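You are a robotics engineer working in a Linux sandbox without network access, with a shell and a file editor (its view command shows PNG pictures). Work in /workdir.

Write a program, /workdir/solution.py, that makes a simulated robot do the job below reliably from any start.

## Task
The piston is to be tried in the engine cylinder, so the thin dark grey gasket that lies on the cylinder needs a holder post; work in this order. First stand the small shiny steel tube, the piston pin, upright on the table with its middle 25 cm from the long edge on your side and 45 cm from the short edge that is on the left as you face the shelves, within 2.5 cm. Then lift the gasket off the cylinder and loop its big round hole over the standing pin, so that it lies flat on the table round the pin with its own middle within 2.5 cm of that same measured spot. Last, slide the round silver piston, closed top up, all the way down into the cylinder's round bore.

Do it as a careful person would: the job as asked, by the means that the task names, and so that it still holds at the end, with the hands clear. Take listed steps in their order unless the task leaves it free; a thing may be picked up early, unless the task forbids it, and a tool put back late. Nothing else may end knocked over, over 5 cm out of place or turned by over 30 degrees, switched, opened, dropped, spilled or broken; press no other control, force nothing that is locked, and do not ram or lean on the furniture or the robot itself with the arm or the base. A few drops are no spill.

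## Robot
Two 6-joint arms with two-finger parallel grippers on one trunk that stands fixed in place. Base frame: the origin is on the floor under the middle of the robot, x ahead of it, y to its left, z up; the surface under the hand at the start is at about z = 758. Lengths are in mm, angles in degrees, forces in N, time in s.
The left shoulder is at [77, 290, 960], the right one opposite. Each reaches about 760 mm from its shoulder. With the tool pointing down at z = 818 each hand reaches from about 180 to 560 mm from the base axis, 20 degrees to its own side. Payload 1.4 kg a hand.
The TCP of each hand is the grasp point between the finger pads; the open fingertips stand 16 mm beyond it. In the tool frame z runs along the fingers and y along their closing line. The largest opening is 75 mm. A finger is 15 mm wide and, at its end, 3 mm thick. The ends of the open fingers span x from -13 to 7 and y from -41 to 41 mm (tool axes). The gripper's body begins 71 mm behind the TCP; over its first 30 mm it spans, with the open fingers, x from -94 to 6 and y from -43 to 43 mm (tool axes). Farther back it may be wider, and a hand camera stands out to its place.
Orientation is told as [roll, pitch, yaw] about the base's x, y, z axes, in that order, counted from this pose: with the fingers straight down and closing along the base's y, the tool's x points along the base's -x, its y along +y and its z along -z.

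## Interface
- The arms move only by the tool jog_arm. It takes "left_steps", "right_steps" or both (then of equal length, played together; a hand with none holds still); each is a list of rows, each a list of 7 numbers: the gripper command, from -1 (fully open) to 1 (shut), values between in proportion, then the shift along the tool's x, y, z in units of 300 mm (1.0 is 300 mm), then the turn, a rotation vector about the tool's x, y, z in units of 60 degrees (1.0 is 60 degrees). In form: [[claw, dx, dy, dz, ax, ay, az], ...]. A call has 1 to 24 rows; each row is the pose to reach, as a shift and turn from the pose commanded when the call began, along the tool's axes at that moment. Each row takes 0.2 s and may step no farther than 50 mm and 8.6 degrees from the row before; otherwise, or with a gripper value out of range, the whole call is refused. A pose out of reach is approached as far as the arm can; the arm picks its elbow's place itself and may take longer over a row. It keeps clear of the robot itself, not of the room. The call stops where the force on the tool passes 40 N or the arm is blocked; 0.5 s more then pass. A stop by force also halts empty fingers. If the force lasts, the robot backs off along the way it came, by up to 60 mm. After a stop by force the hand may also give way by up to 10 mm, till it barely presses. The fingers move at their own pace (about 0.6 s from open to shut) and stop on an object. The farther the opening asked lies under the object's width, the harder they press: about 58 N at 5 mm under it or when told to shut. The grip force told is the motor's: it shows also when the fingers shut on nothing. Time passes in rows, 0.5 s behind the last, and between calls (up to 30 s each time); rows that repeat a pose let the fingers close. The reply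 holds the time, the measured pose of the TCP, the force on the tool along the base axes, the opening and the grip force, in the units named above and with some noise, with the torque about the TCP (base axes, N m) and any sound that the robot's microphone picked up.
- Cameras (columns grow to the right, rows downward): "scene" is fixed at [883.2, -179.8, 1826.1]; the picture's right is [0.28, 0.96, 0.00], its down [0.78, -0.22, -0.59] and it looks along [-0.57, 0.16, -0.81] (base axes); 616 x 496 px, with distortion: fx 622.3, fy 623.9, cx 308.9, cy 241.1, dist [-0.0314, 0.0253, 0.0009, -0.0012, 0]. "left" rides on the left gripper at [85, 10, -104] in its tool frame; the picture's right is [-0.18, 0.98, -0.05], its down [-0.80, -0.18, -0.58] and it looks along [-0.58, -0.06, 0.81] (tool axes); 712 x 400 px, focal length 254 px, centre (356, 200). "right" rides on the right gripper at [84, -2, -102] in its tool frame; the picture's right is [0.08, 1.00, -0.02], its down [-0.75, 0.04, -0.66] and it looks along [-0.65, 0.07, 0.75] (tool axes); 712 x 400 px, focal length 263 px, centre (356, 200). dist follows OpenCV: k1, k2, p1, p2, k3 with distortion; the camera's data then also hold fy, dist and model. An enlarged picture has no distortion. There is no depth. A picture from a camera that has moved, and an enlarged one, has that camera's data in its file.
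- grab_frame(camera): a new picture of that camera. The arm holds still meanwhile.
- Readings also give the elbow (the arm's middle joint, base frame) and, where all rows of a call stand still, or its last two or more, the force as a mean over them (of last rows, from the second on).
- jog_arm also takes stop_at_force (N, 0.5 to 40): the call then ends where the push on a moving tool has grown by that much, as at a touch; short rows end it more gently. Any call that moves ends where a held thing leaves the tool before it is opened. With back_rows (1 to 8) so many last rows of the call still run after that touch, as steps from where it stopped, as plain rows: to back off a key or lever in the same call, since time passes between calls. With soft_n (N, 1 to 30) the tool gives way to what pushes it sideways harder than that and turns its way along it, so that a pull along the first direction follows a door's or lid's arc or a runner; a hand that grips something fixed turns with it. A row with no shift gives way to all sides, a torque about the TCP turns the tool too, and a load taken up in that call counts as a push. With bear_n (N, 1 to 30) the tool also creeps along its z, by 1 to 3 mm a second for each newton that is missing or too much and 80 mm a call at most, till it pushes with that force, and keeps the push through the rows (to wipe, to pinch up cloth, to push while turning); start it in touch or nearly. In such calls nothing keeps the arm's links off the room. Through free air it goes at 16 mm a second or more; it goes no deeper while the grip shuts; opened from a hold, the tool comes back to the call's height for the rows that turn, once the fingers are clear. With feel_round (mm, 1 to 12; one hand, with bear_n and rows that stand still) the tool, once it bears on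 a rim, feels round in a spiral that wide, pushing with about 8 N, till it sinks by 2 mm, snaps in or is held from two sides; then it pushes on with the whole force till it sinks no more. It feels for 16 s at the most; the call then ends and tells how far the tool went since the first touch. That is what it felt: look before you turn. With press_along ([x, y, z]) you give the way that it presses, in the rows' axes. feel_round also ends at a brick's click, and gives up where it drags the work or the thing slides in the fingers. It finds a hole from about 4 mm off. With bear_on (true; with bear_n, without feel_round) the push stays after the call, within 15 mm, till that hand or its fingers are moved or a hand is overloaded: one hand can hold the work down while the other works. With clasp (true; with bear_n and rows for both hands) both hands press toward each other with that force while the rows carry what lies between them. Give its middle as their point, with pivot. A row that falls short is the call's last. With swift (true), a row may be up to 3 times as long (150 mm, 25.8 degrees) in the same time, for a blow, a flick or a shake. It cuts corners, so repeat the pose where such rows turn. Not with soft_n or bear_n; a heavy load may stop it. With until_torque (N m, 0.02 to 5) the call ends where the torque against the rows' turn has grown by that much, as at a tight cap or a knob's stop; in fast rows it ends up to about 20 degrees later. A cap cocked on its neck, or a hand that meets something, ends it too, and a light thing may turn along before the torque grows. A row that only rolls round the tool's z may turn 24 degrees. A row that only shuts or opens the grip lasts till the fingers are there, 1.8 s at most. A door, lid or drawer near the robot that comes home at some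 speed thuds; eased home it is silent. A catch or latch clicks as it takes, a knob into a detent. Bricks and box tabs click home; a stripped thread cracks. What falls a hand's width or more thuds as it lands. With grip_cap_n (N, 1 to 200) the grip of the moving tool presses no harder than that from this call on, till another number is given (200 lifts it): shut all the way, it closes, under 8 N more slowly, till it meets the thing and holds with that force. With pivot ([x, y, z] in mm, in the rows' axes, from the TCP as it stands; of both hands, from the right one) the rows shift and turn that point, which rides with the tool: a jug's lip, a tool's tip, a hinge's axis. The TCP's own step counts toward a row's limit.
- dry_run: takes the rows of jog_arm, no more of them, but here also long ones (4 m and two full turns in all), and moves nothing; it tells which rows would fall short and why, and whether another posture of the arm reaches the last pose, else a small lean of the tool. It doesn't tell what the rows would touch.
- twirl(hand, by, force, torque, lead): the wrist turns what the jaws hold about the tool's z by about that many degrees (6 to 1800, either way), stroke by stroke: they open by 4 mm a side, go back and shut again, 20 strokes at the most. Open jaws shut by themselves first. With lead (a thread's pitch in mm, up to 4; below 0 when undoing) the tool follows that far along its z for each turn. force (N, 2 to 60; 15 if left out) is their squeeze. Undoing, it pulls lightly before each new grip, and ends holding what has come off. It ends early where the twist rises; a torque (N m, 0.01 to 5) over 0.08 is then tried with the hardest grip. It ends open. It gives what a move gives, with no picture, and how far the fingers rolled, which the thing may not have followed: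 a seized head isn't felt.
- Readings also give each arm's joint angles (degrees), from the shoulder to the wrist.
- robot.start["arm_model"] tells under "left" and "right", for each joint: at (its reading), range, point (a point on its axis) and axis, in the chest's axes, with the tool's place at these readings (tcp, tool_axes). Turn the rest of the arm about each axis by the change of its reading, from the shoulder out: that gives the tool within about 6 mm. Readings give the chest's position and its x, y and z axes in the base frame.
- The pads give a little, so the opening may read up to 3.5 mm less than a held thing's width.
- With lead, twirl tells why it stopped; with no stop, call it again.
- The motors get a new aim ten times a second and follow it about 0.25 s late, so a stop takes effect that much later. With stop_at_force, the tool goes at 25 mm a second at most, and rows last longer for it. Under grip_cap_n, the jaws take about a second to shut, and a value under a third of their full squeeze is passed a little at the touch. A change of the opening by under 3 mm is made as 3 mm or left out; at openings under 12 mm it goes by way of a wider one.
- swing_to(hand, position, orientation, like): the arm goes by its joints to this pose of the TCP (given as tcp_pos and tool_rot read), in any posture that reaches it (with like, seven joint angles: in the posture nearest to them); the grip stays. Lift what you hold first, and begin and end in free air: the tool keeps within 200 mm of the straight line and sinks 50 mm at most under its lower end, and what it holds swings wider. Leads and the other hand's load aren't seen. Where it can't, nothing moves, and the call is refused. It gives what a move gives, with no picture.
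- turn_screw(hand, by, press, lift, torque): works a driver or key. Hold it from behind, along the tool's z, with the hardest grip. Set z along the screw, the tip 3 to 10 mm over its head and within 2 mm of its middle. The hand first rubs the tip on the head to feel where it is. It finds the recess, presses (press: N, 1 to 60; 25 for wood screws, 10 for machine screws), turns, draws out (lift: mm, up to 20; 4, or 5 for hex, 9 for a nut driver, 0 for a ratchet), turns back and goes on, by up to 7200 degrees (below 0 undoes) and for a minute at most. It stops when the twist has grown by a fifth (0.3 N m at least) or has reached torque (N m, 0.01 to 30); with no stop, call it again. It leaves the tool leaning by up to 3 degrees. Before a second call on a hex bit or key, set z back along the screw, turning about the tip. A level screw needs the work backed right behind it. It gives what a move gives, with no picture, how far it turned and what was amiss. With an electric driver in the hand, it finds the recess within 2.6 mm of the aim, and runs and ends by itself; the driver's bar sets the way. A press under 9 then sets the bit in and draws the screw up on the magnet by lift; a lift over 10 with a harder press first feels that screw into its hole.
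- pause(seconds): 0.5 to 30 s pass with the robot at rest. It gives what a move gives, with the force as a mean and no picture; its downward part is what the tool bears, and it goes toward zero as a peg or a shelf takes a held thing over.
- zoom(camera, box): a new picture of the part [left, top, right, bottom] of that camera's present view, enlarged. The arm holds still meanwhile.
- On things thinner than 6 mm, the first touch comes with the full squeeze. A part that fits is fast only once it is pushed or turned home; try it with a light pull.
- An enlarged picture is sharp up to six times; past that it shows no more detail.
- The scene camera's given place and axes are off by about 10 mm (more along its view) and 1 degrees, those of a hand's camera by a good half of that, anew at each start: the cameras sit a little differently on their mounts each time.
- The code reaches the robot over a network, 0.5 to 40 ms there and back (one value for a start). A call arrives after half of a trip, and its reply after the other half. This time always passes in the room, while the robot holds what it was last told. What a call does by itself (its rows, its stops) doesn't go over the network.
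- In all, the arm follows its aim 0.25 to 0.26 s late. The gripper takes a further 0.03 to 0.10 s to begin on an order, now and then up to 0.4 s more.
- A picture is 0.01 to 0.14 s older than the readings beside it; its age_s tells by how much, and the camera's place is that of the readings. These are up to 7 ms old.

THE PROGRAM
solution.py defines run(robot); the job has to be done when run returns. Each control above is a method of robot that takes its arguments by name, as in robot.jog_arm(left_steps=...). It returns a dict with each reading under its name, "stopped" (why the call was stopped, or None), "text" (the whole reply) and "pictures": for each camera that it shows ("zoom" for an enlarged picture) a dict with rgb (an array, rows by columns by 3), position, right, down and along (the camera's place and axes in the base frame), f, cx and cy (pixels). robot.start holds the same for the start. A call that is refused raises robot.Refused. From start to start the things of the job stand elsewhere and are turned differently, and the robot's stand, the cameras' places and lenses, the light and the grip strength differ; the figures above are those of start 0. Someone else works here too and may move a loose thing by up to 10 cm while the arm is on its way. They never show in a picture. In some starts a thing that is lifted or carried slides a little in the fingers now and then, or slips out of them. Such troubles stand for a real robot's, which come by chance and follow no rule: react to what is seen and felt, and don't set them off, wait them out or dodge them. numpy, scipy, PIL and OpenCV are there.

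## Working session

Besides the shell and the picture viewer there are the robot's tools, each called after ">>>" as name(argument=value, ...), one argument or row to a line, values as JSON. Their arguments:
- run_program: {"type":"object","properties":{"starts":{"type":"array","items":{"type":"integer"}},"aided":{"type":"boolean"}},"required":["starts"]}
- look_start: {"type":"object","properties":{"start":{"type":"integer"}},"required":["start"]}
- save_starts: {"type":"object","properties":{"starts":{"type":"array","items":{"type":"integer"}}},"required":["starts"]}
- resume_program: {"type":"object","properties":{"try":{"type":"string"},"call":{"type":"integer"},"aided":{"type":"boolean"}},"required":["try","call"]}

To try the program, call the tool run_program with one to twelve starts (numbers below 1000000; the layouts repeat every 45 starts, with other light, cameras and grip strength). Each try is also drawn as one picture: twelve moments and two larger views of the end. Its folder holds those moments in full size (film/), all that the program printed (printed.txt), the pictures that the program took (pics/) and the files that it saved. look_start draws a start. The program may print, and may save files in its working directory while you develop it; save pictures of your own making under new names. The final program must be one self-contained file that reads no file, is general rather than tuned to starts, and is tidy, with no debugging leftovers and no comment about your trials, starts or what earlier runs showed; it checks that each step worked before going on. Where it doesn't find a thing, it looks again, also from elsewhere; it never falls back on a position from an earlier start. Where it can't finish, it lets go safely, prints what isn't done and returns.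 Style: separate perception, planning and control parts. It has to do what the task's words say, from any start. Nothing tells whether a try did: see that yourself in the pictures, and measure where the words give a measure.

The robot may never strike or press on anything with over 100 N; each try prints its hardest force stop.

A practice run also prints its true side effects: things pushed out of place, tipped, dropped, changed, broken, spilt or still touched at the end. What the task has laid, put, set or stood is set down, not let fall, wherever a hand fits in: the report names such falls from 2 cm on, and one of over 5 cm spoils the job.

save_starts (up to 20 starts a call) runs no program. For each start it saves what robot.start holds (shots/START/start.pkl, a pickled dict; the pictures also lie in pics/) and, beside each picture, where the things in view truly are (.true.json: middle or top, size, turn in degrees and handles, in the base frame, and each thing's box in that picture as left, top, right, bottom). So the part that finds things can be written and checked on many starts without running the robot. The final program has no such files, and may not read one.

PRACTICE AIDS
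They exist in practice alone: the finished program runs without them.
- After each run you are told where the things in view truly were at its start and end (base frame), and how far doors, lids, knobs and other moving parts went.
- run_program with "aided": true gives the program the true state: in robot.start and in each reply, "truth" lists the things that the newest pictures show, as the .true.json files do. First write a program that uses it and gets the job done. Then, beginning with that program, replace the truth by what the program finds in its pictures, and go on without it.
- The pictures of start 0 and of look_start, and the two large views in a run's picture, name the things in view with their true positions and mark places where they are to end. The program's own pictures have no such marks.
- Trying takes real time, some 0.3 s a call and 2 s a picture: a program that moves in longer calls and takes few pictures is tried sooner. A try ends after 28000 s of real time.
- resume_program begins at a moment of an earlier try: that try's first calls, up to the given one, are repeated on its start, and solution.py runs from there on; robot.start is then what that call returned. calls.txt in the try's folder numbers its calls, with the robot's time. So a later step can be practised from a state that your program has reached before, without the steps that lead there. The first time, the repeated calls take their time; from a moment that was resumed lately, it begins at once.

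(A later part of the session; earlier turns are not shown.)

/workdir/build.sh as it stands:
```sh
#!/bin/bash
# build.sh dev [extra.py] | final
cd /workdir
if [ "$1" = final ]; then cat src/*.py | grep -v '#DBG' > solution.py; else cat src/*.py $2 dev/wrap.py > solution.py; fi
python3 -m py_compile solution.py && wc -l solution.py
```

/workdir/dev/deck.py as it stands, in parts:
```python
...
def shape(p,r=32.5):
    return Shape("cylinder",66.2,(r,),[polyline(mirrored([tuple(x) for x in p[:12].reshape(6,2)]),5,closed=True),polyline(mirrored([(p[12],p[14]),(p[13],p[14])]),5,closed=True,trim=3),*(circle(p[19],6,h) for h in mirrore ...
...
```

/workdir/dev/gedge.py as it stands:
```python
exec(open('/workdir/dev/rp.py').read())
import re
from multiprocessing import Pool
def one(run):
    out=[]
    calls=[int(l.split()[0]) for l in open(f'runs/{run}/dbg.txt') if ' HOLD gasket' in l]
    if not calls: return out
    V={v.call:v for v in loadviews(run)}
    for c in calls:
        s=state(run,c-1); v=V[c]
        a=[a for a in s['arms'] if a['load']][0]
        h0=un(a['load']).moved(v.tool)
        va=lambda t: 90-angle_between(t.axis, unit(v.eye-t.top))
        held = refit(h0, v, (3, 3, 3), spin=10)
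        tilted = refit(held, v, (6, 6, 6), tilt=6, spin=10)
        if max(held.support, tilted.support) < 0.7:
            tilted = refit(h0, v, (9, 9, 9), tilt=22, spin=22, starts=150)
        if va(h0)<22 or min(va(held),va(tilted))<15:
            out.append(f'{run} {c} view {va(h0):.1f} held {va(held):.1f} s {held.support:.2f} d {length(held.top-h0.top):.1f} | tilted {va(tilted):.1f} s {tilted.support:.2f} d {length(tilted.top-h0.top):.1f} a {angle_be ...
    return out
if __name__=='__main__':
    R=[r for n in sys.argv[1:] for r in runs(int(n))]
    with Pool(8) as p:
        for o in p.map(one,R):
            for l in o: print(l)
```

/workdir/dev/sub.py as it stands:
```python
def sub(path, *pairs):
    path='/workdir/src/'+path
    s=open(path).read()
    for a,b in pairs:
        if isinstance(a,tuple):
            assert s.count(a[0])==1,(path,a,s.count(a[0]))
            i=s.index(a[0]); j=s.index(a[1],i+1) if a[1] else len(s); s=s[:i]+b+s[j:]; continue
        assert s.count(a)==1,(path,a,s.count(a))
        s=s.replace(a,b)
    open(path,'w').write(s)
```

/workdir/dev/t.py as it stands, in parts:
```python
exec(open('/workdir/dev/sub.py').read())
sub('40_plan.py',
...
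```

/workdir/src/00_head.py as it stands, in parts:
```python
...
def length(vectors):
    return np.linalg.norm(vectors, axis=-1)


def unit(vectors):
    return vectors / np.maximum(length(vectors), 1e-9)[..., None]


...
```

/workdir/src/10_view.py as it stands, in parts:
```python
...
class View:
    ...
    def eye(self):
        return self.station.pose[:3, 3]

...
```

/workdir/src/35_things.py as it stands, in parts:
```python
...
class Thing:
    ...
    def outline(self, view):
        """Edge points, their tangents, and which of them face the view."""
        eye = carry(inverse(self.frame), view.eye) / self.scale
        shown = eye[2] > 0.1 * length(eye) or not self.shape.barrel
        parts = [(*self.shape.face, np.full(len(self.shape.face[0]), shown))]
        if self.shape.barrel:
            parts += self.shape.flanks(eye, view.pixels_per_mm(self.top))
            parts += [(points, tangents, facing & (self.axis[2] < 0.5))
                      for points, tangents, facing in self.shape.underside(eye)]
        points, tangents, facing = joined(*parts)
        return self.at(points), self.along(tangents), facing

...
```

```bash
cd /workdir && cat src/00_head.py src/10_view.py
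```

```text
"""Stand the piston pin on a measured spot, loop the gasket over it, put the piston in the bore.

The file has five parts: geometry, perception, planning, control and the job itself.
Lengths are in mm and angles in degrees; poses are 4 x 4 matrices. The world frame is the
robot's base frame as the cameras find it, with the table's top level at z = TABLE_Z.
"""
import contextlib
import copy
import functools
import itertools
from dataclasses import dataclass, replace

import cv2
import numpy as np
from scipy.spatial.transform import Rotation

TABLE_Z = 760.0
SPOT_FROM_LONG_EDGE = 250.0
SPOT_FROM_SHORT_EDGE = 450.0
SPOT_TOLERANCE = 25.0

HANDS = ("left", "right")
MAX_OPENING = 75.0
EX, EY, EZ = np.eye(3)
TOOL_DOWN = np.diag([-1.0, 1.0, -1.0])


class Setback(Exception):
    """A step did not go as planned; the job looks afresh and decides what to do next."""


# ======================================================================================
# Geometry
# ======================================================================================

def turn(vector):
    """Rotation matrix of a rotation vector."""
    return cv2.Rodrigues(np.radians(np.asarray(vector, float)))[0]


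def turn_vector(rotation):
    return np.degrees(Rotation.from_matrix(rotation).as_rotvec())


def pose(position=(0, 0, 0), rotation=np.eye(3)):
    result = np.eye(4)
    result[:3, :3], result[:3, 3] = rotation, position
    return result


def inverse(frame):
    return pose(-frame[:3, :3].T @ frame[:3, 3], frame[:3, :3].T)


def carry(frame, points):
    """Points given in a frame, expressed in that frame's parent."""
    return np.asarray(points, float) @ frame[:3, :3].T + frame[:3, 3]


def shifted(frame, shift):
    return pose(frame[:3, 3] + shift, frame[:3, :3])


def nudged(frame, change):
    """The frame shifted by change[:3] and turned about its own origin by change[3:]."""
    return pose(frame[:3, 3] + change[:3], turn(change[3:]) @ frame[:3, :3])


def difference(goal, frame):
    """The change that nudges the frame onto the goal."""
    return np.r_[goal[:3, 3] - frame[:3, 3], turn_vector(goal[:3, :3] @ frame[:3, :3].T)]


def attitude(yaw, lean=0.0, side=0.0):
    """Tool rotation: heading yaw, fingers swung ahead of straight down by lean, aside by side."""
    return turn(yaw * EZ) @ turn(-lean * EY) @ turn(side * EX) @ TOOL_DOWN


def length(vectors):
    return np.linalg.norm(vectors, axis=-1)


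def unit(vectors):
    return vectors / np.maximum(length(vectors), 1e-9)[..., None]


def heading(vector):
    return np.degrees(np.arctan2(vector[1], vector[0]))


def level(yaw):
    """Level unit vectors with these headings."""
    angle = np.radians(yaw)
    return np.stack([np.cos(angle), np.sin(angle), np.zeros_like(angle)], -1)


def wrapped(angle):
    return (angle + 180.0) % 360.0 - 180.0


def angle_between(a, b):
    return np.degrees(np.arccos(np.clip(unit(a) @ unit(b), -1.0, 1.0)))


def box_distance(points, low, high):
    """Distance of points from an upright box; negative inside."""
    beyond = np.maximum(low - points, points - high)
    return length(np.maximum(beyond, 0)) + np.minimum(beyond.max(-1), 0)


class Linkage:
    """An arm's nominal kinematics, as its motors read them."""

    JOINTS = [0, 1, 3, 4, 5, 6]
    STRAIGHTEST_ELBOW = 22.0

    def __init__(self, start, hand):
        model, chest = start["arm_model"][hand], np.array(start["chest position"])
        self.home = np.array(model["at"])[self.JOINTS]
        self.points = np.array(model["point"])[self.JOINTS] + chest
        self.axes = unit(np.array(model["axis"])[self.JOINTS])
        tool_axes = Rotation.from_matrix(np.array(model["tool_axes"]).T).as_matrix()
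        self.tool = pose(chest + model["tcp"], tool_axes)
        self.low, self.high = (np.array(model["range"])[self.JOINTS] + [3.0, -3.0]).T
        self.low[2] = self.STRAIGHTEST_ELBOW

    def chain(self, joints):
        """The tool's pose, and a point on and the direction of each joint's axis."""
        rotation, shift = np.eye(3), np.zeros(3)
        points, axes = np.empty((6, 3)), np.empty((6, 3))
        for i, angle in enumerate(joints - self.home):
            points[i], axes[i] = rotation @ self.points[i] + shift, rotation @ self.axes[i]
            rotation = rotation @ turn(angle * self.axes[i])
            shift = points[i] - rotation @ self.points[i]
        return pose(shift, rotation) @ self.tool, points, axes

    def forward(self, joints):
        return self.chain(joints)[0]

    def solve(self, goal, seed, chain=None, slack=0.0, stray=0.2):
        """Joint angles at which this chain, or the one given, has the tool at the goal; or None.

        Slack widens the joints' ranges; the tool's rotation may stray from the goal's that far.
        """
        low, high, lever = self.low - slack, self.high + slack, np.r_[1.0, 1.0, 1.0, 0.4, 0.4, 0.4]
        joints = np.clip(seed, low, high)
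        for _ in range(25):
            tool, points, axes = (chain or self.chain)(joints)
            error = difference(goal, tool)
            slope, free = joint_slopes(tool[:3, 3], points, axes) * lever[:, None], np.ones(6)
            for _ in range(2):
                slope = slope * free
                step = np.linalg.solve(slope.T @ slope + 1e-4 * np.eye(6), slope.T @ (error * lever))
                free = np.where(step > 0, joints < high, joints > low)
            step *= 25.0 / max(np.abs(step).max(), 25.0)
            before, joints = joints, np.clip(joints + step, low, high)
            if np.abs(joints - before).max() < 0.01:
                break
        return joints if length(error[:3]) < 1.0 and length(error[3:]) < stray else None

    def room(self, joints):
        """How far the nearest joint is from the end of its range."""
        return min((joints - self.low).min(), (self.high - joints).min())


def joint_slopes(position, points, axes):
    """Shift and turn of a point on the hand per degree of each joint."""
    return np.vstack([np.radians(np.cross(axes, position - points)).T, axes.T])


# ======================================================================================
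# Perception: pictures and edges
# ======================================================================================

def gripper_hulls(opening):
    """Corners of convex bodies that enclose the fingers and the palm, in the tool frame."""
    ends = [(7, 0, 16), (7, 3.5, 16), (-5, 0, 16), (-5, 3.5, 16)]
    knees = [(7, 0, -11), (7, 8.5, -11), (-30, 0, -11), (-30, 6, -11)]
    roots = [(7, 2, -65), (7, 27, -65), (7, 27, -52), (-75, 2, -52), (-75, 12, -52)]
    fingers = [(np.array(part) + opening / 2 * EY) * [1, side, 1]
               for part in (ends + knees, knees + roots) for side in (1, -1)]
    half = max(opening / 2 + 27, 45)
    return fingers + [np.array(list(itertools.product((7, -94), (-half, half), (-53, -110))))]


class Station:
    """Where a camera stood for one or more pictures. The survey keeps `pose` up to date."""

    def __init__(self, camera, picture, posture=None):
        axes = np.array([picture["right"], picture["down"], picture["along"]]).T
        self.camera = camera
        self.stated = pose(picture["position"], Rotation.from_matrix(axes).as_matrix())
        self.pose = self.stated
        self.posture = posture
        self.own_error = np.zeros(6)


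class View:
    """An undistorted picture with its camera's geometry."""

    def __init__(self, station, picture):
        self.station = station
        self.lens = np.array([[picture["f"], 0, picture["cx"] - 0.5],
                              [0, picture.get("fy", picture["f"]), picture["cy"] - 0.5],
                              [0, 0, 1]])
        self.rgb = np.ascontiguousarray(picture["rgb"], np.uint8)
        self.free = np.full(self.rgb.shape[:2], 255, np.uint8)
        if picture.get("dist") is not None:
            distortion = np.array(picture["dist"], float)
            self.rgb = cv2.undistort(self.rgb, self.lens, distortion)
            self.free = cv2.undistort(self.free, self.lens, distortion)
        self.free = cv2.erode(np.uint8(self.free == 255), np.ones((5, 5)), borderValue=0)

    @property
    def eye(self):
        return self.station.pose[:3, 3]

    def project(self, points):
        local = (np.asarray(points, float) - self.eye) @ (self.station.pose[:3, :3] @ self.lens.T)
        return np.where(local[..., 2:] > 1, local[..., :2] / np.maximum(local[..., 2:], 1), -1e4)

    def rays(self, pixels):
        pixels = np.concatenate([pixels, np.ones_like(pixels[..., :1])], -1)
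        return pixels @ (self.station.pose[:3, :3] @ np.linalg.inv(self.lens)).T

    def on_plane(self, pixels, z=TABLE_Z):
        rays = self.rays(pixels)
        return self.eye + rays * (z - self.eye[2]) / rays[..., 2:]

    def pixels_per_mm(self, points):
        return self.lens[0, 0] / np.maximum((points - self.eye) @ self.station.pose[:3, 2], 1)

    def hide(self, corners, margin=0):
        """Mark the pixels that a convex body covers."""
        pixels = self.project(corners)
        pixels = pixels[pixels[:, 0] > -1e4]
        if len(pixels) > 2:
            hull = cv2.convexHull(np.clip(pixels, -5000, 5000).round().astype(np.int32))
            cv2.fillConvexPoly(self.free, hull, 0)
            cv2.polylines(self.free, [hull], True, 0, 2 * int(margin) + 1)

    def only(self, corners):
        """This view with all but the pixels of a convex body hidden."""
        part = copy.copy(self)
        part.free = self.free.copy()
        part.hide(corners)
        part.free ^= self.free
        return part

    def shows(self, points):
        return sample(self.free, self.project(points), cv2.INTER_NEAREST) > 0

    @property
    @functools.lru_cache(maxsize=1)
    def tone(self):
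        """Logarithmic brightness and two colour contrasts, which the exposure hardly changes."""
        red, green, blue = cv2.split(np.log(self.rgb.astype(np.float32) + 12))
        colour = cv2.GaussianBlur(np.dstack([red - blue, red - green]), (0, 0), 0.6)
        return np.dstack([(red + green + blue) / 3, colour])

    @property
    @functools.lru_cache(maxsize=10)
    def tensor(self):
        """Products of the colour gradients: xx, xy and yy."""
        smooth = cv2.GaussianBlur(self.tone, (0, 0), 0.5)
        dx, dy = (cv2.Sobel(smooth, cv2.CV_32F, *order, scale=0.125) for order in ((1, 0), (0, 1)))
        return np.dstack([(dx * dx).sum(2), (dx * dy).sum(2), (dy * dy).sum(2)])

    def edges(self):
        """The pixels that lie on edges, with their normals and strengths."""
        xx, xy, yy = cv2.split(self.tensor)
        gap, angle = np.hypot(xx - yy, 2 * xy), np.arctan2(2 * xy, xx - yy) / 2
        strength = np.sqrt((xx + yy + gap) / 2) - np.sqrt(np.maximum(xx + yy - gap, 0) / 2)
        chosen = np.nonzero((strength > 0.015) & (self.free > 0))
        pixels, here = np.c_[chosen[1], chosen[0]], strength[chosen]
        normals = np.c_[np.cos(angle[chosen]), np.sin(angle[chosen])]
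        before, after = sample(strength, pixels - normals), sample(strength, pixels + normals)
        peak = (here >= before) & (here > after)
        fraction = (after - before)[peak] / (2 * (2 * here - before - after)[peak])
        pixels = np.float32(pixels[peak] + fraction[:, None] * normals[peak])
        return pixels, normals[peak], here[peak]

    def edges_on_plane(self, z, farthest=1500.0):
        """The edges as they would lie at this height: places, short runs along them, strengths."""
        pixels, normals, strength = self.edges
        below = -unit(self.rays(pixels))[:, 2] > max(abs(self.eye[2] - z) / farthest, 0.2)
        places = self.on_plane(pixels[below], z)
        runs = self.on_plane(pixels[below] + normals[below, ::-1] * [1, -1], z) - places
        return places, runs, strength[below]

    def edge_strength(self, pixels, normals):
        """How much faster the colour changes along the normals than across them."""
        xx, xy, yy = np.moveaxis(sample(self.tensor, pixels), -1, 0)
        nx, ny = normals[..., 0], normals[..., 1]
        along = np.maximum(xx * nx * nx + 2 * xy * nx * ny + yy * ny * ny, 0)
        return np.maximum(np.sqrt(along) - np.sqrt(np.maximum(xx + yy - along, 0)), 0)

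    def trace(self, points, tangents):
        """Pixels and picture normals of edge points."""
        pixels = self.project(points)
        run = unit(self.project(points + 0.1 * tangents) - pixels)
        return pixels, np.stack([run[..., 1], -run[..., 0]], -1)


def sample(image, pixels, method=cv2.INTER_LINEAR):
    """The image's values at any array of pixels; zero outside."""
    flat = np.asarray(pixels, np.float32).reshape(-1, 2)
    rows = np.zeros(((len(flat) // 1024 + 1) * 1024, 2), np.float32)
    rows[:len(flat)] = flat
    values = cv2.remap(image, rows.reshape(-1, 1024, 2), None, method)
    return values.reshape(len(rows), -1)[:len(flat)].reshape(pixels.shape[:-1] + image.shape[2:])


class Chart:
    """A level grid onto which pictures are rectified. Columns run along x and rows along y."""

    def __init__(self, low, high, cell):
        self.low, self.cell = np.array(low, float), cell
        self.size = tuple(int(n) for n in (np.array(high) - self.low) / cell)

    def homography(self, view, z=TABLE_Z):
        origin = np.r_[self.low, z] - view.eye
        basis = np.c_[self.cell * EX, self.cell * EY, origin]
        return view.lens @ view.station.pose[:3, :3].T @ basis

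    def draw(self, view, image, z=TABLE_Z):
        return cv2.warpPerspective(image, self.homography(view, z), self.size,
                                   flags=cv2.INTER_LINEAR | cv2.WARP_INVERSE_MAP)

    def cover(self, view, usable, coarsest, z=TABLE_Z):
        """The cells that usable pixels show, with no more than `coarsest` mm to a pixel."""
        x = np.float32(self.low[0] - view.eye[0] + self.cell * np.arange(self.size[0]))[None]
        y = np.float32(self.low[1] - view.eye[1] + self.cell * np.arange(self.size[1]))[:, None]
        height, along = view.eye[2] - z, view.station.pose[:3, 2]
        ahead = x * along[0] + y * along[1] - height * along[2] > 10
        fine = x * x + y * y + height ** 2 < coarsest * height * view.lens[0, 0]
        return ahead & fine & (self.draw(view, np.float32(usable), z) > 0.99)

    def places(self, cells, z=TABLE_Z):
        flat = self.low + self.cell * np.asarray(cells, float)
        return np.concatenate([flat, np.full_like(flat[..., :1], z)], -1)


def polyline(corners, spacing, closed=False, trim=0.0):
    """Edge points and tangents along straight lines through the corners."""
    corners = np.array(corners, float)
    ends = np.roll(corners, -1, 0) if closed else corners[1:]
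    points, tangents = [], []
    for a, b in zip(corners, ends):
        span = length(b - a) - 2 * trim
        count = max(1, round(span / spacing))
        points += [a + unit(b - a) * (trim + span * (i + 0.5) / count) for i in range(count)]
        tangents += [unit(b - a)] * count
    return np.array(points), np.array(tangents)


def circle(radius, count, centre=(0, 0, 0)):
    """Edge points and tangents round a level circle."""
    angles = np.arange(count) * 360.0 / count
    return centre + radius * level(angles), level(angles + 90)


def joined(*parts):
    return tuple(np.concatenate(columns) for columns in zip(*parts))


def edge_evidence(view, points, tangents, faint=0.03):
    """From 0 to 1, how clearly each edge point shows; and whether it is in view at all."""
    pixels, normals = view.trace(points, tangents)
    strength = view.edge_strength(pixels, normals)
    shown = sample(view.free, pixels, cv2.INTER_NEAREST) > 0
    return shown * strength ** 2 / (strength ** 2 + faint ** 2), shown


def in_batches(function, items, size=200):
    """A function of a long array, worked out piece by piece to spare memory."""
    return np.concatenate([function(part) for part in np.array_split(items, len(items) // size + 1)])


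def best_shift(view, points, tangents, shifts, faint=0.03):
    """Of the shifts, the one that brings the outline onto the most edges."""
    def merit(some):
        return edge_evidence(view, points + some[:, None], tangents, faint)[0].sum(1)

    return shifts[in_batches(merit, shifts).argmax()]


def nearest_edges(view, pixels, normals, reach):
    """Offsets along the normals to the best edge within reach (pixels), and its strength."""
    steps = np.arange(-np.ceil(2 * reach) - 1, np.ceil(2 * reach) + 2) / 2
    line = pixels[:, None] + steps[:, None] * normals[:, None]
    beside = normals[:, None, ::-1] * [1, -1]
    profile = np.mean([view.edge_strength(line + k * beside, normals[:, None])
                       for k in (-1, 0, 1)], 0)
    before, here, after = profile[:, :-2], profile[:, 1:-1], profile[:, 2:]
    peaks = np.where((here >= before) & (here > after), here, 0)
    merit = peaks / (peaks + 0.08) * np.exp(-(steps[1:-1] / reach) ** 2)
    best = np.arange(len(pixels)), merit.argmax(1)
    bend = np.maximum(2 * here[best] - before[best] - after[best], 1e-6)
    fraction = np.clip((after[best] - before[best]) / (2 * bend), -0.5, 0.5)
    return steps[1:-1][best[1]] + fraction / 2, peaks[best]


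def fit_edges(views, outline, guess, spread, reaches):
    """Fit a shape's parameters to the edges in the views.

    outline(parameters, view) gives edge points, their tangents and which of them face the view.
    `spread` is the guess's uncertainty, and `reaches` says how far (mm) edges are sought in each
    round. Returns the parameters and, for each view, the share of the outline that is in view
    and the share of that part which lies on edges.
    """
    guess, spread = np.array(guess, float), np.array(spread, float)
    free = np.flatnonzero(spread)
    values, shares = guess.copy(), np.zeros((len(views), 2))
    for reach in reaches:
        slopes, misses, weights = [np.zeros((0, len(free)))], [np.zeros(0)], [np.zeros(0)]
        for index, view in enumerate(views):
            points, tangents, facing = outline(values, view)
            used = facing & view.shows(points)
            shares[index] = used.sum() / max(facing.sum(), 1), 0
            if used.sum() < 5:
                continue
            pixels, normals = view.trace(points[used], tangents[used])
            scale = np.median(view.pixels_per_mm(points[used]))
            offsets, strength = nearest_edges(view, pixels, normals, max(reach * scale, 1.5))
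            noise = np.hypot(0.35, 0.25 * reach * scale)
            moved = [view.project(outline(values + 0.01 * spread * row, view)[0][used])
                     for row in np.eye(len(values))[free]]
            slopes.append(((np.array(moved) - pixels) * normals).sum(2).T / 0.01 / noise)
            misses.append(offsets / noise)
            weights.append(strength ** 2 / (strength ** 2 + 0.03 ** 2))
            near = np.abs(offsets) < np.hypot(0.8, 0.4 * scale)
            shares[index, 1] = np.mean(near & (strength > 0.02))
        slope, miss, weight = map(np.concatenate, (slopes, misses, weights))
        prior, step = (values - guess)[free] / spread[free], np.zeros(len(free))
        for _ in range(5):
            weighted = slope.T * (0.3 * weight / (1 + (miss - slope @ step) ** 2))
            step = np.linalg.solve(weighted @ slope + np.eye(len(free)), weighted @ miss - prior)
        values[free] += step * spread[free]
    return values, shares
```

```bash
cd /workdir && python3 - <<'EOF'
exec(open('dev/sub.py').read())
sub('35_things.py',("""        shown = eye[2] > 0.1 * length(eye) or not self.shape.barrel
""","""        shown = unit(eye)[2] > 0.1 if self.shape.barrel else abs(unit(eye)[2]) > 0.07
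"""))
EOF
python3 dev/gedge.py 52; cat src/50_control.py
```

```text
052_start98 108 view 8.8 held 8.2 s 0.63 d 10.7 | tilted 10.2 s 0.88 d 1.9 a 1.6
052_start98 122 view 7.7 held 7.8 s 0.82 d 4.7 | tilted 8.3 s 0.93 d 4.4 a 0.5
052_start98 136 view 7.8 held 7.3 s 0.69 d 4.9 | tilted 8.1 s 0.78 d 5.0 a 1.1
052_start98 138 view 7.7 held 7.8 s 0.91 d 0.4 | tilted 7.8 s 0.93 d 0.4 a 0.1
052_start104 110 view 21.5 held 21.2 s 0.94 d 1.1 | tilted 21.2 s 0.95 d 1.0 a 0.2
052_start104 112 view 21.1 held 21.2 s 0.97 d 0.3 | tilted 21.2 s 0.96 d 0.4 a 0.1
052_start107 108 view 11.7 held 11.6 s 0.89 d 1.6 | tilted 11.9 s 0.73 d 2.5 a 0.9
052_start107 110 view 11.7 held 11.7 s 0.48 d 2.5 | tilted 7.7 s 0.59 d 14.7 a 9.4
# ======================================================================================
# Control
# ======================================================================================

class Arm:
    """Moves one hand to true poses.

    Each joint is a spring with friction between its aim and its angle. So an aim leads its joint
    by the friction's lag in the direction of travel, and by what a load or a push takes.
    """

    FRICTION_LAG = np.array([0.14, 0.6, 0.42, 0.24, 0.3, 0.28])
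    STIFFNESS = np.radians([80e3, 80e3, 80e3, 10e3, 10e3, 10e3])

    def __init__(self, robot, hand):
        self.robot, self.hand = robot, hand
        self.linkage = Linkage(robot.start, hand)
        self.true = TrueArm(self.linkage, robot.start["pictures"][hand])
        self.joints = self.aim = self.linkage.home
        self.play, self.strain = np.zeros((2, 6))
        self.opening = self.asked_opening = MAX_OPENING
        self.load = None
        self.barred = []

    @property
    def pose(self):
        return self.true.tool(self.joints, self.play)

    @property
    def position(self):
        return self.pose[:3, 3]

    @property
    def posture(self):
        return Posture(self.joints, self.play, self.opening)

    @property
    def holds(self):
        """Whether the load is still between the fingers."""
        return self.load is not None and self.opening > 5

    @property
    def held(self):
        """The load, which is kept in the tool frame, as it is in the world."""
        return self.load.moved(self.pose)

    @property
    def work_point(self):
        """The point in the tool frame that is steered and that pushes."""
        return self.load.foot if self.load else PAD_END

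    def placing(self, target, above):
        """The tool pose that has the load this far above the target."""
        return shifted(target.frame @ inverse(self.load.frame), above * EZ)

    def play_rows(self, aims, **options):
        """Command a run of joint aims, a row or more to each, and take in the readings."""
        aims = [aim for start, end in zip([self.aim] + aims, aims) for aim in self.split(start, end)]
        for first in range(0, len(aims), 24):
            batch = aims[first:first + 24]
            origin = inverse(self.linkage.forward(self.aim))
            claw = 1 - 2 * self.asked_opening / MAX_OPENING
            steps = [origin @ self.linkage.forward(aim) for aim in batch]
            rows = [np.r_[claw, s[:3, 3] / 300, turn_vector(s[:3, :3]) / 60].tolist() for s in steps]
            try:
                reply = self.robot.jog_arm(**{self.hand + "_steps": rows}, **options)
            except self.robot.Refused as refusal:
                raise Setback(f"a move was refused ({refusal})") from refusal
            self.take_readings(reply, batch)
            if reply["stopped"]:
                self.regain_aim()
                raise Setback(f"the {self.hand} arm stopped ({reply['stopped']})")
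            if "out of reach" in reply["text"]:
                self.barred.append(self.joints)
                self.regain_aim()
                raise Setback(f"the {self.hand} arm fell short of its aim")

    def regain_aim(self):
        """A call that ends early leaves the aim unknown: set it anew to where the arm is."""
        tool = self.linkage.forward(self.joints)
        angles = Rotation.from_matrix(tool[:3, :3] @ TOOL_DOWN).as_euler("xyz", degrees=True)
        self.aim, self.strain = self.joints, np.zeros(6)
        with contextlib.suppress(self.robot.Refused):
            reply = self.robot.swing_to(hand=self.hand, position=tool[:3, 3].tolist(),
                                        orientation=angles.tolist(),
                                        like=np.insert(self.joints, 2, 0).tolist())
            self.take_readings(reply, [self.aim])

    def split(self, start, end):
        """The aims that lead from one to the next in steps that a row can take."""
        change = difference(self.linkage.forward(end), self.linkage.forward(start))
        if length(change[:3]) < 46 and length(change[3:]) < 8:
            return [end]
        return self.split(start, (start + end) / 2) + self.split((start + end) / 2, end)

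    def take_readings(self, reply, aims):
        rotation = Rotation.from_euler("xyz", reply[self.hand + "_tool_rot"], degrees=True)
        read = pose(reply[self.hand + "_tcp_pos"], rotation.as_matrix() @ TOOL_DOWN)
        told = np.array(reply[self.hand + "_joint angles"])[Linkage.JOINTS]
        joints = self.linkage.solve(read, told, slack=20.0)
        joints = told if joints is None else joints
        lag, passing = self.FRICTION_LAG, self.joints
        load_lead = self.lead_for(joints)
        for aim in np.array(aims[:-1]).reshape(-1, 6) - load_lead:
            following = np.clip(passing, aim - lag, aim + lag)
            self.play = np.clip(self.play + passing - following, -TrueArm.PLAY, TrueArm.PLAY)
            passing = following
        self.play = np.clip(self.play + passing - joints, -TrueArm.PLAY, TrueArm.PLAY)
        self.joints, self.aim = joints, aims[-1]
        self.opening = reply[self.hand + "_width"]
        dbg('  ', self.hand[0], reply['time'], carry(self.pose, self.work_point), 'lead', self.aim - joints, 'F', np.array(reply[self.hand + "_ft_force"]), 'w', self.opening, reply[self.hand + '_gripper_force'], reply['stopped'] or '')  #DBG

    def lead_for(self, joints, push=0.0):
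        """How far the aims must lead the joints to bear the load and to push with a force (N)."""
        tool, points, axes = self.linkage.chain(joints)
        force = push + (self.load.weight if self.load else 0.0) * EZ
        return np.cross(axes, carry(tool, self.work_point) - points) @ force / self.STIFFNESS

    def line(self, start, seed, goal, stride, stray):
        """Joint angles along a straight line, one set to a row; None if it leaves the reach."""
        change, path = difference(goal, start), [seed]
        count = int(np.ceil(max(length(change[:3]) / stride, length(change[3:]) * 4 / stride, 1)))
        for i in range(count):
            waypoint = nudged(start, change * (i + 1) / count)
            path.append(self.true.solve(waypoint, path[-1], self.play, slack=2.0, stray=stray))
            if path[-1] is None:
                return None
        return path[1:]

    def follow(self, path, push=0.0, keep_lead=False):
        """Go through the joint angles. With keep_lead, the lead that is unaccounted for stays."""
        extra = keep_lead * (self.aim - self.joints - self.strain - self.lead_for(self.joints))
        aims = []
        pushes = np.broadcast_to(push, (len(path), 3))
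        for before, joints, push in zip([self.joints] + path, path, pushes):
            share = np.clip(np.abs(joints - before) / 0.15, 0, 1) ** 2
            sliding = 0.85 * self.FRICTION_LAG * np.sign(joints - before)
            self.strain = self.strain + share * (sliding - self.strain)
            aims.append(joints + self.strain + self.lead_for(joints, push) + extra)
        self.play_rows(aims + aims[-1:] * 2)

    def move(self, goal, stride=10.0, push=0.0, keep_lead=False, stray=1.0):
        """Go straight to the goal. At the end of the reach, the tool may tip by `stray`."""
        path = self.line(self.pose, self.joints, goal, stride, stray)
        if path is None:
            raise Setback(f"the {self.hand} arm cannot reach along its way")
        self.follow(path, push, keep_lead)

    def trace(self, course):
        """Go through pairs of tool pose and push."""
        path = [self.joints]
        for goal, _ in course:
            path.append(self.true.solve(goal, path[-1], self.play, slack=2.0, stray=3.0))
            if path[-1] is None:
                raise Setback(f"the {self.hand} arm cannot reach along its way")
        self.follow(path[1:], [push for _, push in course])

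    def rise(self, height, stride=8.0):
        self.move(shifted(self.pose, height * EZ), stride, stray=20.0)

    def press(self, push=0.0):
        """Stay in place and ease the push up, or down, to this force."""
        self.strain = np.zeros(6)
        self.play_rows(list(np.linspace(self.aim, self.joints + self.lead_for(self.joints, push), 5)))

    def miss(self, goal):
        return carry(goal, self.work_point) - carry(self.pose, self.work_point)

    def settle(self, goal, within=0.6):
        """Go to the goal. The wrist, which sticks the least, takes out the last level error."""
        self.move(goal, 6.0)
        for _ in range(3):
            if length(self.miss(goal)) > 3:
                self.move(goal, 4.0, keep_lead=True)
        for _ in range(6):
            miss = self.miss(goal)[:2]
            dbg('     miss', self.miss(goal), difference(goal, self.pose)[3:])  #DBG
            if length(miss) < within:
                break
            tool, points, axes = self.linkage.chain(self.joints)
            slopes = joint_slopes(carry(tool, self.work_point), points, axes)[:2, 3:5]
            step = np.r_[0, 0, 0, np.linalg.solve(slopes.T @ slopes + 0.3 * np.eye(2),
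                                                  slopes.T @ miss), 0]
            resting = self.joints + self.lead_for(self.joints)
            way = np.sign(step) * (np.abs(step) > 0.08)
            self.strain = way * np.maximum(way * (self.aim - resting), 0.6 * self.FRICTION_LAG)
            self.play_rows([resting + self.strain + 0.8 * step] * 2)

    def lower(self, goal, step=3.0):
        """Go down to the goal by steps. True if the hand is held up before it gets there."""
        shortfall = 0.0
        for _ in range(40):
            left = -self.miss(goal)[2]
            if left < 1 or shortfall > 3.5:
                break
            next_left = max(left - step, 0)
            self.move(shifted(goal, next_left * EZ), 3.0, keep_lead=True)
            behind = -self.miss(goal)[2] - next_left
            shortfall = shortfall + behind if behind > 0.6 * (left - next_left) else 0.0
        return shortfall > 3.5

    def set_opening(self, opening, squeeze=200.0):
        self.asked_opening = float(np.clip(opening, 0, MAX_OPENING))
        self.play_rows([self.aim] * 3, grip_cap_n=squeeze)


class Cameras:
    """Takes pictures with the hands' cameras and gives them their true poses."""

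    def __init__(self, robot, arms):
        self.robot = robot
        self.survey = Survey({arm.hand: arm.true for arm in arms})

    def view(self, arm, picture):
        station = Station(arm.hand, picture, arm.posture)
        self.survey.place(station)
        view = View(station, picture)
        for hull in gripper_hulls(arm.opening):
            view.hide(carry(station.pose @ arm.true.tool_in_camera, hull), 3)
        return view

    def find_fingers(self, arm):
        picture = self.robot.start["pictures"][arm.hand]
        view = View(Station(arm.hand, picture), picture)
        arm.true.tool_in_camera = find_fingers(view, arm.true.stated_mount)

    def look(self, arm):
        return self.view(arm, self.robot.grab_frame(camera=arm.hand)["pictures"][arm.hand])

    def close_up(self, arm, points, margin=15.0):
        """An enlarged picture of the points, as far as they are in view."""
        wide = self.robot.start["pictures"][arm.hand]
        size = np.array(wide["rgb"].shape[1::-1])
        local = carry(inverse(arm.true.camera(arm.posture)), points)
        depth = np.maximum(local[:, 2:], 20) / wide["f"]
        low = ((local[:, :2] - margin) / depth).min(0) + (wide["cx"], wide["cy"])
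        high = ((local[:, :2] + margin) / depth).max(0) + (wide["cx"], wide["cy"])
        half = size / 2 * np.clip(((high - low) / size).max(), 1 / 5, 1)
        middle = np.clip((low + high) / 2, half, size - half)
        box = np.r_[middle - half, middle + half].round().astype(int).tolist()
        return self.view(arm, self.robot.zoom(camera=arm.hand, box=box)["pictures"]["zoom"])
```

```bash
cd /workdir && cat src/20_survey.py src/30_table.py
```

```text
# ======================================================================================
# Perception: where the hands and cameras truly are
# ======================================================================================

@dataclass
class Posture:
    """An arm's joints as read, how far each has slipped in its play, and the gripper's opening."""

    joints: np.ndarray
    play: np.ndarray
    opening: float


class TrueArm:
    """Maps an arm's readings to the pose that its hand truly has.

    The errors are the base's pose, each joint's zero, each joint's sag under its gravity torque
    and the camera's pose on the wrist. The fingers are placed by where the camera sees them.

    The base's error includes a shift that makes up for the wrist's pitch. Apart from its height,
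    it acts only as far as a slight flexing of the elbow takes it up, so it fades at full stretch.
    """

    PLAY = np.array([0.14, 0.03, 0.01, 0.01, 0.055, 0.03])
    USUAL = np.r_[-1, 0, 0, 0, -0.95, 0, np.zeros(6), 0, 0.04, 0.04, 0.35, 0.7, 0, np.zeros(6)]
    SPREAD = np.r_[2, 3.5, 12, 0.3, 0.4, 1.2, 1.2, 0.8, 0.8, 3.5, 2.5, 3,
                   0.001, 0.02, 0.03, 0.12, 0.2, 0.001, 5, 5, 6, 0.6, 0.6, 0.6]
    LINK_WEIGHTS = np.array([0.0, 13.0, 7.5, 4.0, 4.0, 5.0])
    SHIFT_PER_PITCH, MOST_FLEX = 4.0, 8.3
    FADING = np.array([1, 1, 0, 1, 1, 1])

    def __init__(self, linkage, picture):
        self.linkage = linkage
        self.errors = self.USUAL.copy()
        self.stated_mount = inverse(linkage.tool) @ Station("", picture).stated
        self.tool_in_camera = inverse(self.stated_mount)

    @property
    def base_error(self):
        base, zero = self.errors.reshape(4, 6)[:2]
        return self.FADING * base + np.eye(6)[0] * self.SHIFT_PER_PITCH * zero[3]

    def footing(self, share):
        base = self.linkage.points[0]
        return nudged(pose(base), share * self.base_error) @ pose(-base)

    def flexing(self, points, axes):
        """How much longer the base's error makes the arm, and how much flexing could make it."""
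        shoulder, elbow, wrist = points[1:4]
        needed = length(carry(self.footing(1), wrist) - shoulder) - length(wrist - shoulder) or 1e-6
        slope = np.radians(unit(wrist - shoulder) @ np.cross(axes[2], wrist - elbow))
        return needed, np.sign(needed) * np.hypot(self.MOST_FLEX * slope, 2.0)

    def torques(self, tool, points, axes):
        centres = np.vstack([points[1:], carry(tool, (-44, 0, -90))])
        levers = np.array([self.LINK_WEIGHTS[i:] @ (centres[i:] - points[i]) for i in range(6)])
        return (np.cross(levers, -EZ) * axes).sum(1) / 1000

    def camera(self, posture, stated=None):
        """The camera's true pose."""
        tool, points, axes = chain = self.linkage.chain(posture.joints)
        base, zero, sag, mount = self.errors.reshape(4, 6)
        bent = self.linkage.forward(posture.joints + posture.play + zero + sag * self.torques(*chain))
        needed, possible = self.flexing(points, axes)
        footing = shifted(self.footing(np.clip(possible / needed, 0, 1)), base[2] * EZ)
        stated_mount = self.stated_mount if stated is None else inverse(tool) @ stated
        return footing @ bent @ nudged(stated_mount, mount)

    def slopes(self, posture):
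        """How the camera's true pose changes with each of the errors."""
        tool, points, axes = chain = self.linkage.chain(posture.joints)
        eye = carry(tool, self.stated_mount[:3, 3])
        by_base, at_wrist = (np.c_[np.eye(6, 3), joint_slopes(place, points[:1], np.eye(3))]
                             for place in (eye, points[3]))
        needed, possible = self.flexing(points, axes)
        if possible / needed < 1:
            lengthening = unit(points[3] - points[1]) @ at_wrist[:3] / needed
            by_base -= np.outer(by_base @ self.base_error, lengthening)
            by_base = np.where(self.FADING, by_base * max(possible / needed, 0), np.eye(6))
        by_joint = joint_slopes(eye, points, axes)
        by_zero = by_joint + self.SHIFT_PER_PITCH * np.outer(by_base[:, 0], np.eye(6)[3])
        return np.c_[by_base, by_zero, by_joint * self.torques(*chain), np.kron(np.eye(2), tool[:3, :3])]

    def tool(self, joints, play=0.0):
        return self.camera(Posture(joints, play, 0.0)) @ self.tool_in_camera

    def chain(self, joints, play=0.0):
        """The tool's true pose, and the joints' axes as they lie with the elbow flexed."""
        needed, possible = self.flexing(*self.linkage.chain(joints)[1:])
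        flex = max(-self.MOST_FLEX * needed / max(abs(needed), abs(possible)), 18 - joints[2])
        flexed, points, axes = self.linkage.chain(joints + flex * np.array([0, -0.5, 1, -0.5, 0, 0]))
        tool = self.tool(joints, play)
        return tool, points + (tool - flexed)[:3, 3], axes

    def solve(self, goal, seed, play=0.0, **leeway):
        """The readings at which the tool truly has this pose, or None."""
        return self.linkage.solve(goal, seed, lambda joints: self.chain(joints, play), **leeway)


def finger_outline(opening):
    """The outer edges and the tips of the fingers' front faces, in the tool frame."""
    parts = []
    for side in (1, -1):
        tip, start, knee, root = (np.array([(6.5, 1.5, 16), (7, 2.55, 15), (7, 7.4, -11.6),
                                            (7, 22.7, -48)]) + opening / 2 * EY) * [1, side, 1]
        parts += [polyline([start, knee, root], 1.9), ([tip, tip], [EY, EY])]
    return joined(*parts)


def find_fingers(view, stated_mount):
    """The tool's pose in the frame of its camera, from a picture of the open fingers."""
    points, tangents = finger_outline(MAX_OPENING)
    stated = view.station.pose @ inverse(stated_mount)

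    def outline(change, _=None):
        tool = stated @ nudged(np.eye(4), change)
        return carry(tool, points), tangents @ tool[:3, :3].T, np.ones(len(points), bool)

    sight, axes = unit(16 * EZ - stated_mount[:3, 3]), stated[:3, :3]
    grid = itertools.product(np.arange(-14, 14.1, 2), np.arange(-14, 14.1, 0.7), range(-18, 19, 2))
    shifts = np.array(list(grid)) @ np.array([np.cross(EY, sight), EY, sight]) @ axes.T
    shift = best_shift(view, carry(stated, points[::2]), tangents[::2] @ axes.T, shifts, 0.06)
    change, shares = fit_edges([view], outline, np.r_[shift @ axes, 0, 0, 0],
                               [5, 5, 5, 0.4, 0.3, 0.4], (2, 2, 1, 0.7, 0.5))
    dbg('fingers', change, shares[:, 1])  #DBG
    if shares[0, 1] < 0.5:
        raise Setback("a hand's camera does not show its fingers")
    return inverse(stated_mount) @ nudged(np.eye(4), change)


class Survey:
    """Calibrates arms and cameras by matching the table's wood grain between pictures."""

    CHART = Chart((60, -560), (860, 740), 1.5)
    PATCH = 18
    MOST_VIEWS = 32
    OWN_SPREAD = np.array([0.3, 0.3, 0.3, 0.06, 0.06, 0.06])

    def __init__(self, arms):
        self.arms = arms
        self.views, self.matches = [], {}

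    def place(self, station):
        """Bring a station's pose up to date."""
        true = self.arms[station.camera].camera(station.posture, station.stated)
        station.pose = nudged(true, station.own_error)

    def add(self, view):
        """Tie a new wide picture, which may be centimetres off, to the earlier ones."""
        if len(self.views) == self.MOST_VIEWS:
            self.forget_matches(self.views.pop(self.MOST_VIEWS // 2))
        self.views.append(view)
        for reach in (26, 14, 7):
            self.forget_matches(view)
            self.match_with_earlier(view, reach, {})
            self.adjust((30, 15, 8, 4, 3) if reach > 20 else (6, 3, 2))

    def polish(self):
        """Match all pictures again at their present poses."""
        self.matches, grains = {}, {}
        for view in self.views[1:]:
            self.match_with_earlier(view, 8, grains)
        self.adjust((4, 3, 2, 2))

    def forget_matches(self, view):
        self.matches = {pair: found for pair, found in self.matches.items() if view not in pair}

    def grain(self, view):
        """The band-passed grain on the chart, and where it is free of other things."""
        cover = self.CHART.cover(view, view.free & (view.rgb.max(2) < 250), 4.0)
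        tone = self.CHART.draw(view, cv2.GaussianBlur(view.tone[..., 0], (0, 0), 0.6))

        def band(mask):
            fine, coarse = (cv2.GaussianBlur(tone * mask, (0, 0), s)
                            / (cv2.GaussianBlur(mask, (0, 0), s) + 1e-6) for s in (1, 4))
            return (fine - coarse) * mask

        plain = cover & (np.abs(band(np.float32(cover))) < 0.16)
        plain = cv2.erode(np.float32(plain), np.ones((7, 7)))
        return np.float16(band(plain)), np.uint8(plain)

    def bare_places(self, radius, stride=20):
        """Places round which more than one picture shows nothing but a plain surface."""
        rooms = [cv2.distanceTransform(self.grain(view)[1], cv2.DIST_L2, 3)[::stride, ::stride]
                 for view in self.views]
        bare = np.sum(self.CHART.cell * np.array(rooms) > radius, 0) > 1
        return self.CHART.places(stride * np.argwhere(bare)[:, ::-1])

    def partners(self, view, count=6):
        """The earlier pictures that share the most table with this one."""
        columns, rows = (np.arange(0, n, 24) for n in self.CHART.size)
        places = self.CHART.places(np.dstack(np.meshgrid(columns, rows)))

        def near(other):
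            return other.shows(places) & (length(places - other.eye) < 2 * other.lens[0, 0])

        own, earlier = near(view), self.views[:self.views.index(view)]
        return sorted(earlier, key=lambda other: -(own & near(other)).sum())[:count]

    def match_with_earlier(self, view, reach, grains):
        for other in self.partners(view):
            for key in {view, other} - set(grains):
                grains[key] = self.grain(key)
            found = self.match(grains[other], grains[view], reach)
            if len(found) >= 5:
                first, second, weights = map(np.array, zip(*found))
                self.matches[other, view] = (other.project(self.CHART.places(first)),
                                             view.project(self.CHART.places(second)), weights)

    def match(self, first, second, reach, stride=22):
        """Pairs of cells with the same grain, each with a weight that is low along the grain."""
        half, rim, found = self.PATCH, self.PATCH + reach, []
        shared = cv2.boxFilter(first[1] * second[1], cv2.CV_32F, (2 * half + 1,) * 2)
        for row, column in np.argwhere(shared[rim:-rim:stride, rim:-rim:stride] > 0.9) * stride + rim:
            patch = first[0][row - half:row + half + 1, column - half:column + half + 1]
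            area = second[0][row - rim:row + rim + 1, column - rim:column + rim + 1]
            likeness = cv2.matchTemplate(np.float32(area), np.float32(patch), cv2.TM_CCOEFF_NORMED)
            _, best, _, (u, v) = cv2.minMaxLoc(likeness)
            if best < 0.65 or min(u, v) == 0 or max(u, v) == 2 * reach:
                continue
            n = likeness[v - 1:v + 2, u - 1:u + 2].astype(float)
            mixed = (n[0, 2] + n[2, 0] - n[0, 0] - n[2, 2]) / 4
            bend = np.array([[2 * best - n[1, 0] - n[1, 2], mixed],
                             [mixed, 2 * best - n[0, 1] - n[2, 1]]])
            sharpness, directions = np.linalg.eigh(bend)
            if sharpness[0] > 1e-4:
                rest = np.linalg.solve(bend, [(n[1, 2] - n[1, 0]) / 2, (n[2, 1] - n[0, 1]) / 2])
                noise = self.CHART.cell * np.sqrt((1 - best) / sharpness / 40 + 0.08 ** 2)
                found.append(((column, row), np.clip(rest, -1, 1) + (column + u, row + v) - reach,
                              directions.T / noise[:, None]))
        return found

    @staticmethod
    def table_slopes(view, places):
        """How the table points under fixed pixels move with the camera's shift and turn."""
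        rays = places - view.eye
        moves = np.concatenate([np.broadcast_to(np.eye(3), (len(rays), 3, 3)),
                                np.radians(np.cross(np.eye(3), rays[:, None]))], 1)
        moves = moves - moves[..., 2:] * (rays / rays[:, 2:])[:, None]
        return moves[..., :2].transpose(0, 2, 1)

    def adjust(self, tolerances):
        """Robust least squares over the arms' errors and each station's own."""
        stations = [view.station for view in self.views]
        size, own = len(TrueArm.USUAL), 6 * len(stations)
        usual = np.r_[np.zeros(own), TrueArm.USUAL, TrueArm.USUAL]
        spread = np.concatenate([self.OWN_SPREAD] * len(stations) + [TrueArm.SPREAD] * 2)
        for tolerance in tolerances:
            link = np.eye(own, len(usual))
            for i, station in enumerate(stations):
                first = own + size * HANDS.index(station.camera)
                link[6 * i:6 * i + 6, first:first + size] = self.arms[station.camera].slopes(station.posture)
            normal, gradient = np.zeros((own, own)), np.zeros(own)
            self.stats = {}  #DBG
            for (a, b), (first, second, weights) in self.matches.items():
                i, j = self.views.index(a), self.views.index(b)
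                places = a.on_plane(first)
                miss = (weights @ (places - b.on_plane(second))[:, :2, None])[..., 0]
                slope = weights @ np.dstack([self.table_slopes(a, places),
                                             -self.table_slopes(b, places)])
                trust = (1 + (miss ** 2).sum(1) / tolerance ** 2) ** -0.5
                slope = (slope * trust[:, None, None]).reshape(-1, 12)
                both = np.r_[6 * i:6 * i + 6, 6 * j:6 * j + 6]
                normal[np.ix_(both, both)] += slope.T @ slope
                gradient[both] += slope.T @ (miss * trust[:, None]).ravel()
                self.stats[i, j] = (len(miss), (length(miss) < 4).sum())  #DBG
            values = np.concatenate([s.own_error for s in stations]
                                    + [self.arms[hand].errors for hand in HANDS])
            values -= np.linalg.solve(link.T @ normal @ link + np.diag(spread ** -2),
                                      link.T @ gradient + (values - usual) / spread ** 2)
            for hand, errors in zip(HANDS, values[own:].reshape(2, -1)):
                self.arms[hand].errors = errors
            for station, error in zip(stations, values[:own].reshape(-1, 6)):
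                station.own_error = error
                self.place(station)


# ======================================================================================
# Perception: the table's edges
# ======================================================================================

def rim_points(view):
    """Places where the brown top meets the table's pale grey rim, with their outward normals."""
    places, runs, _ = view.edges_on_plane(TABLE_Z, 3.2 * view.lens[0, 0])
    normals = unit(np.cross(runs, EZ))
    probes = places[:, None] + np.array([-9, -7, -5, 4, 6, 8])[:, None] * normals[:, None]
    tones = sample(view.tone, view.project(probes))
    brighter, redder = (tones[:, 3:].mean(1) - tones[:, :3].mean(1)).T[:2]
    outward = -np.sign(redder)
    chosen = view.shows(probes).all(1) & (np.abs(redder) > 0.1) & (brighter * outward > -0.1)
    return places[chosen], (normals * outward[:, None])[chosen]


def best_rim_line(sightings, yaw):
    """Among lines with this outward heading, the best supported: its support and its points.

    Support is the length along which the rim was seen, counted more where views agree on it.
    """
    outward, along = level(yaw), level(yaw + 90)
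    facing = [places[normals @ outward > 0.96] for places, normals in sightings]
    offsets, stretches = np.arange(-900, 1100, 2.5), np.arange(-1200, 1200, 25)
    counts = 0
    for places in facing:
        seen = np.histogram2d(places @ outward, places @ along, (offsets, stretches))[0]
        counts += cv2.boxFilter(seen, -1, (1, 3), normalize=False) > 3
    support = 25 * np.minimum(counts, 3).sum(1) / 3
    points = np.concatenate(facing)
    return support.max(), points[np.abs(points @ outward - offsets[support.argmax()] - 1.25) < 6]


def find_table_corner(views):
    """The frame at the near left corner, x along the long edge and y across the table, or None."""
    sightings = [rim_points(view) for view in views]

    def edges(yaw):
        return best_rim_line(sightings, yaw - 90), best_rim_line(sightings, yaw + 180)

    yaw = max(np.arange(-150, -30, 0.5), key=lambda a: np.prod([line[0] for line in edges(a)]))
    (long_support, long_edge), (short_support, short_edge) = edges(yaw)
    dbg('table', yaw, long_support, short_support)  #DBG
    if min(long_support, short_support) < 130:
        return None
    spans = np.vstack([long_edge - long_edge.mean(0), np.cross(short_edge - short_edge.mean(0), EZ)])
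    run, stray = spans @ level(yaw), spans @ level(yaw + 90)
    rotation = turn((yaw + np.degrees(run @ stray / (run @ run))) * EZ)
    inside = np.median(short_edge @ rotation[:, 0]), np.median(long_edge @ rotation[:, 1])
    return pose(rotation @ np.r_[inside, TABLE_Z], rotation)
```

```bash
cd /workdir && ./build.sh dev && df -h /workdir | tail -1
```

```text
2491 solution.py
/dev/vda        252G  7.0G   75G   9% /
```

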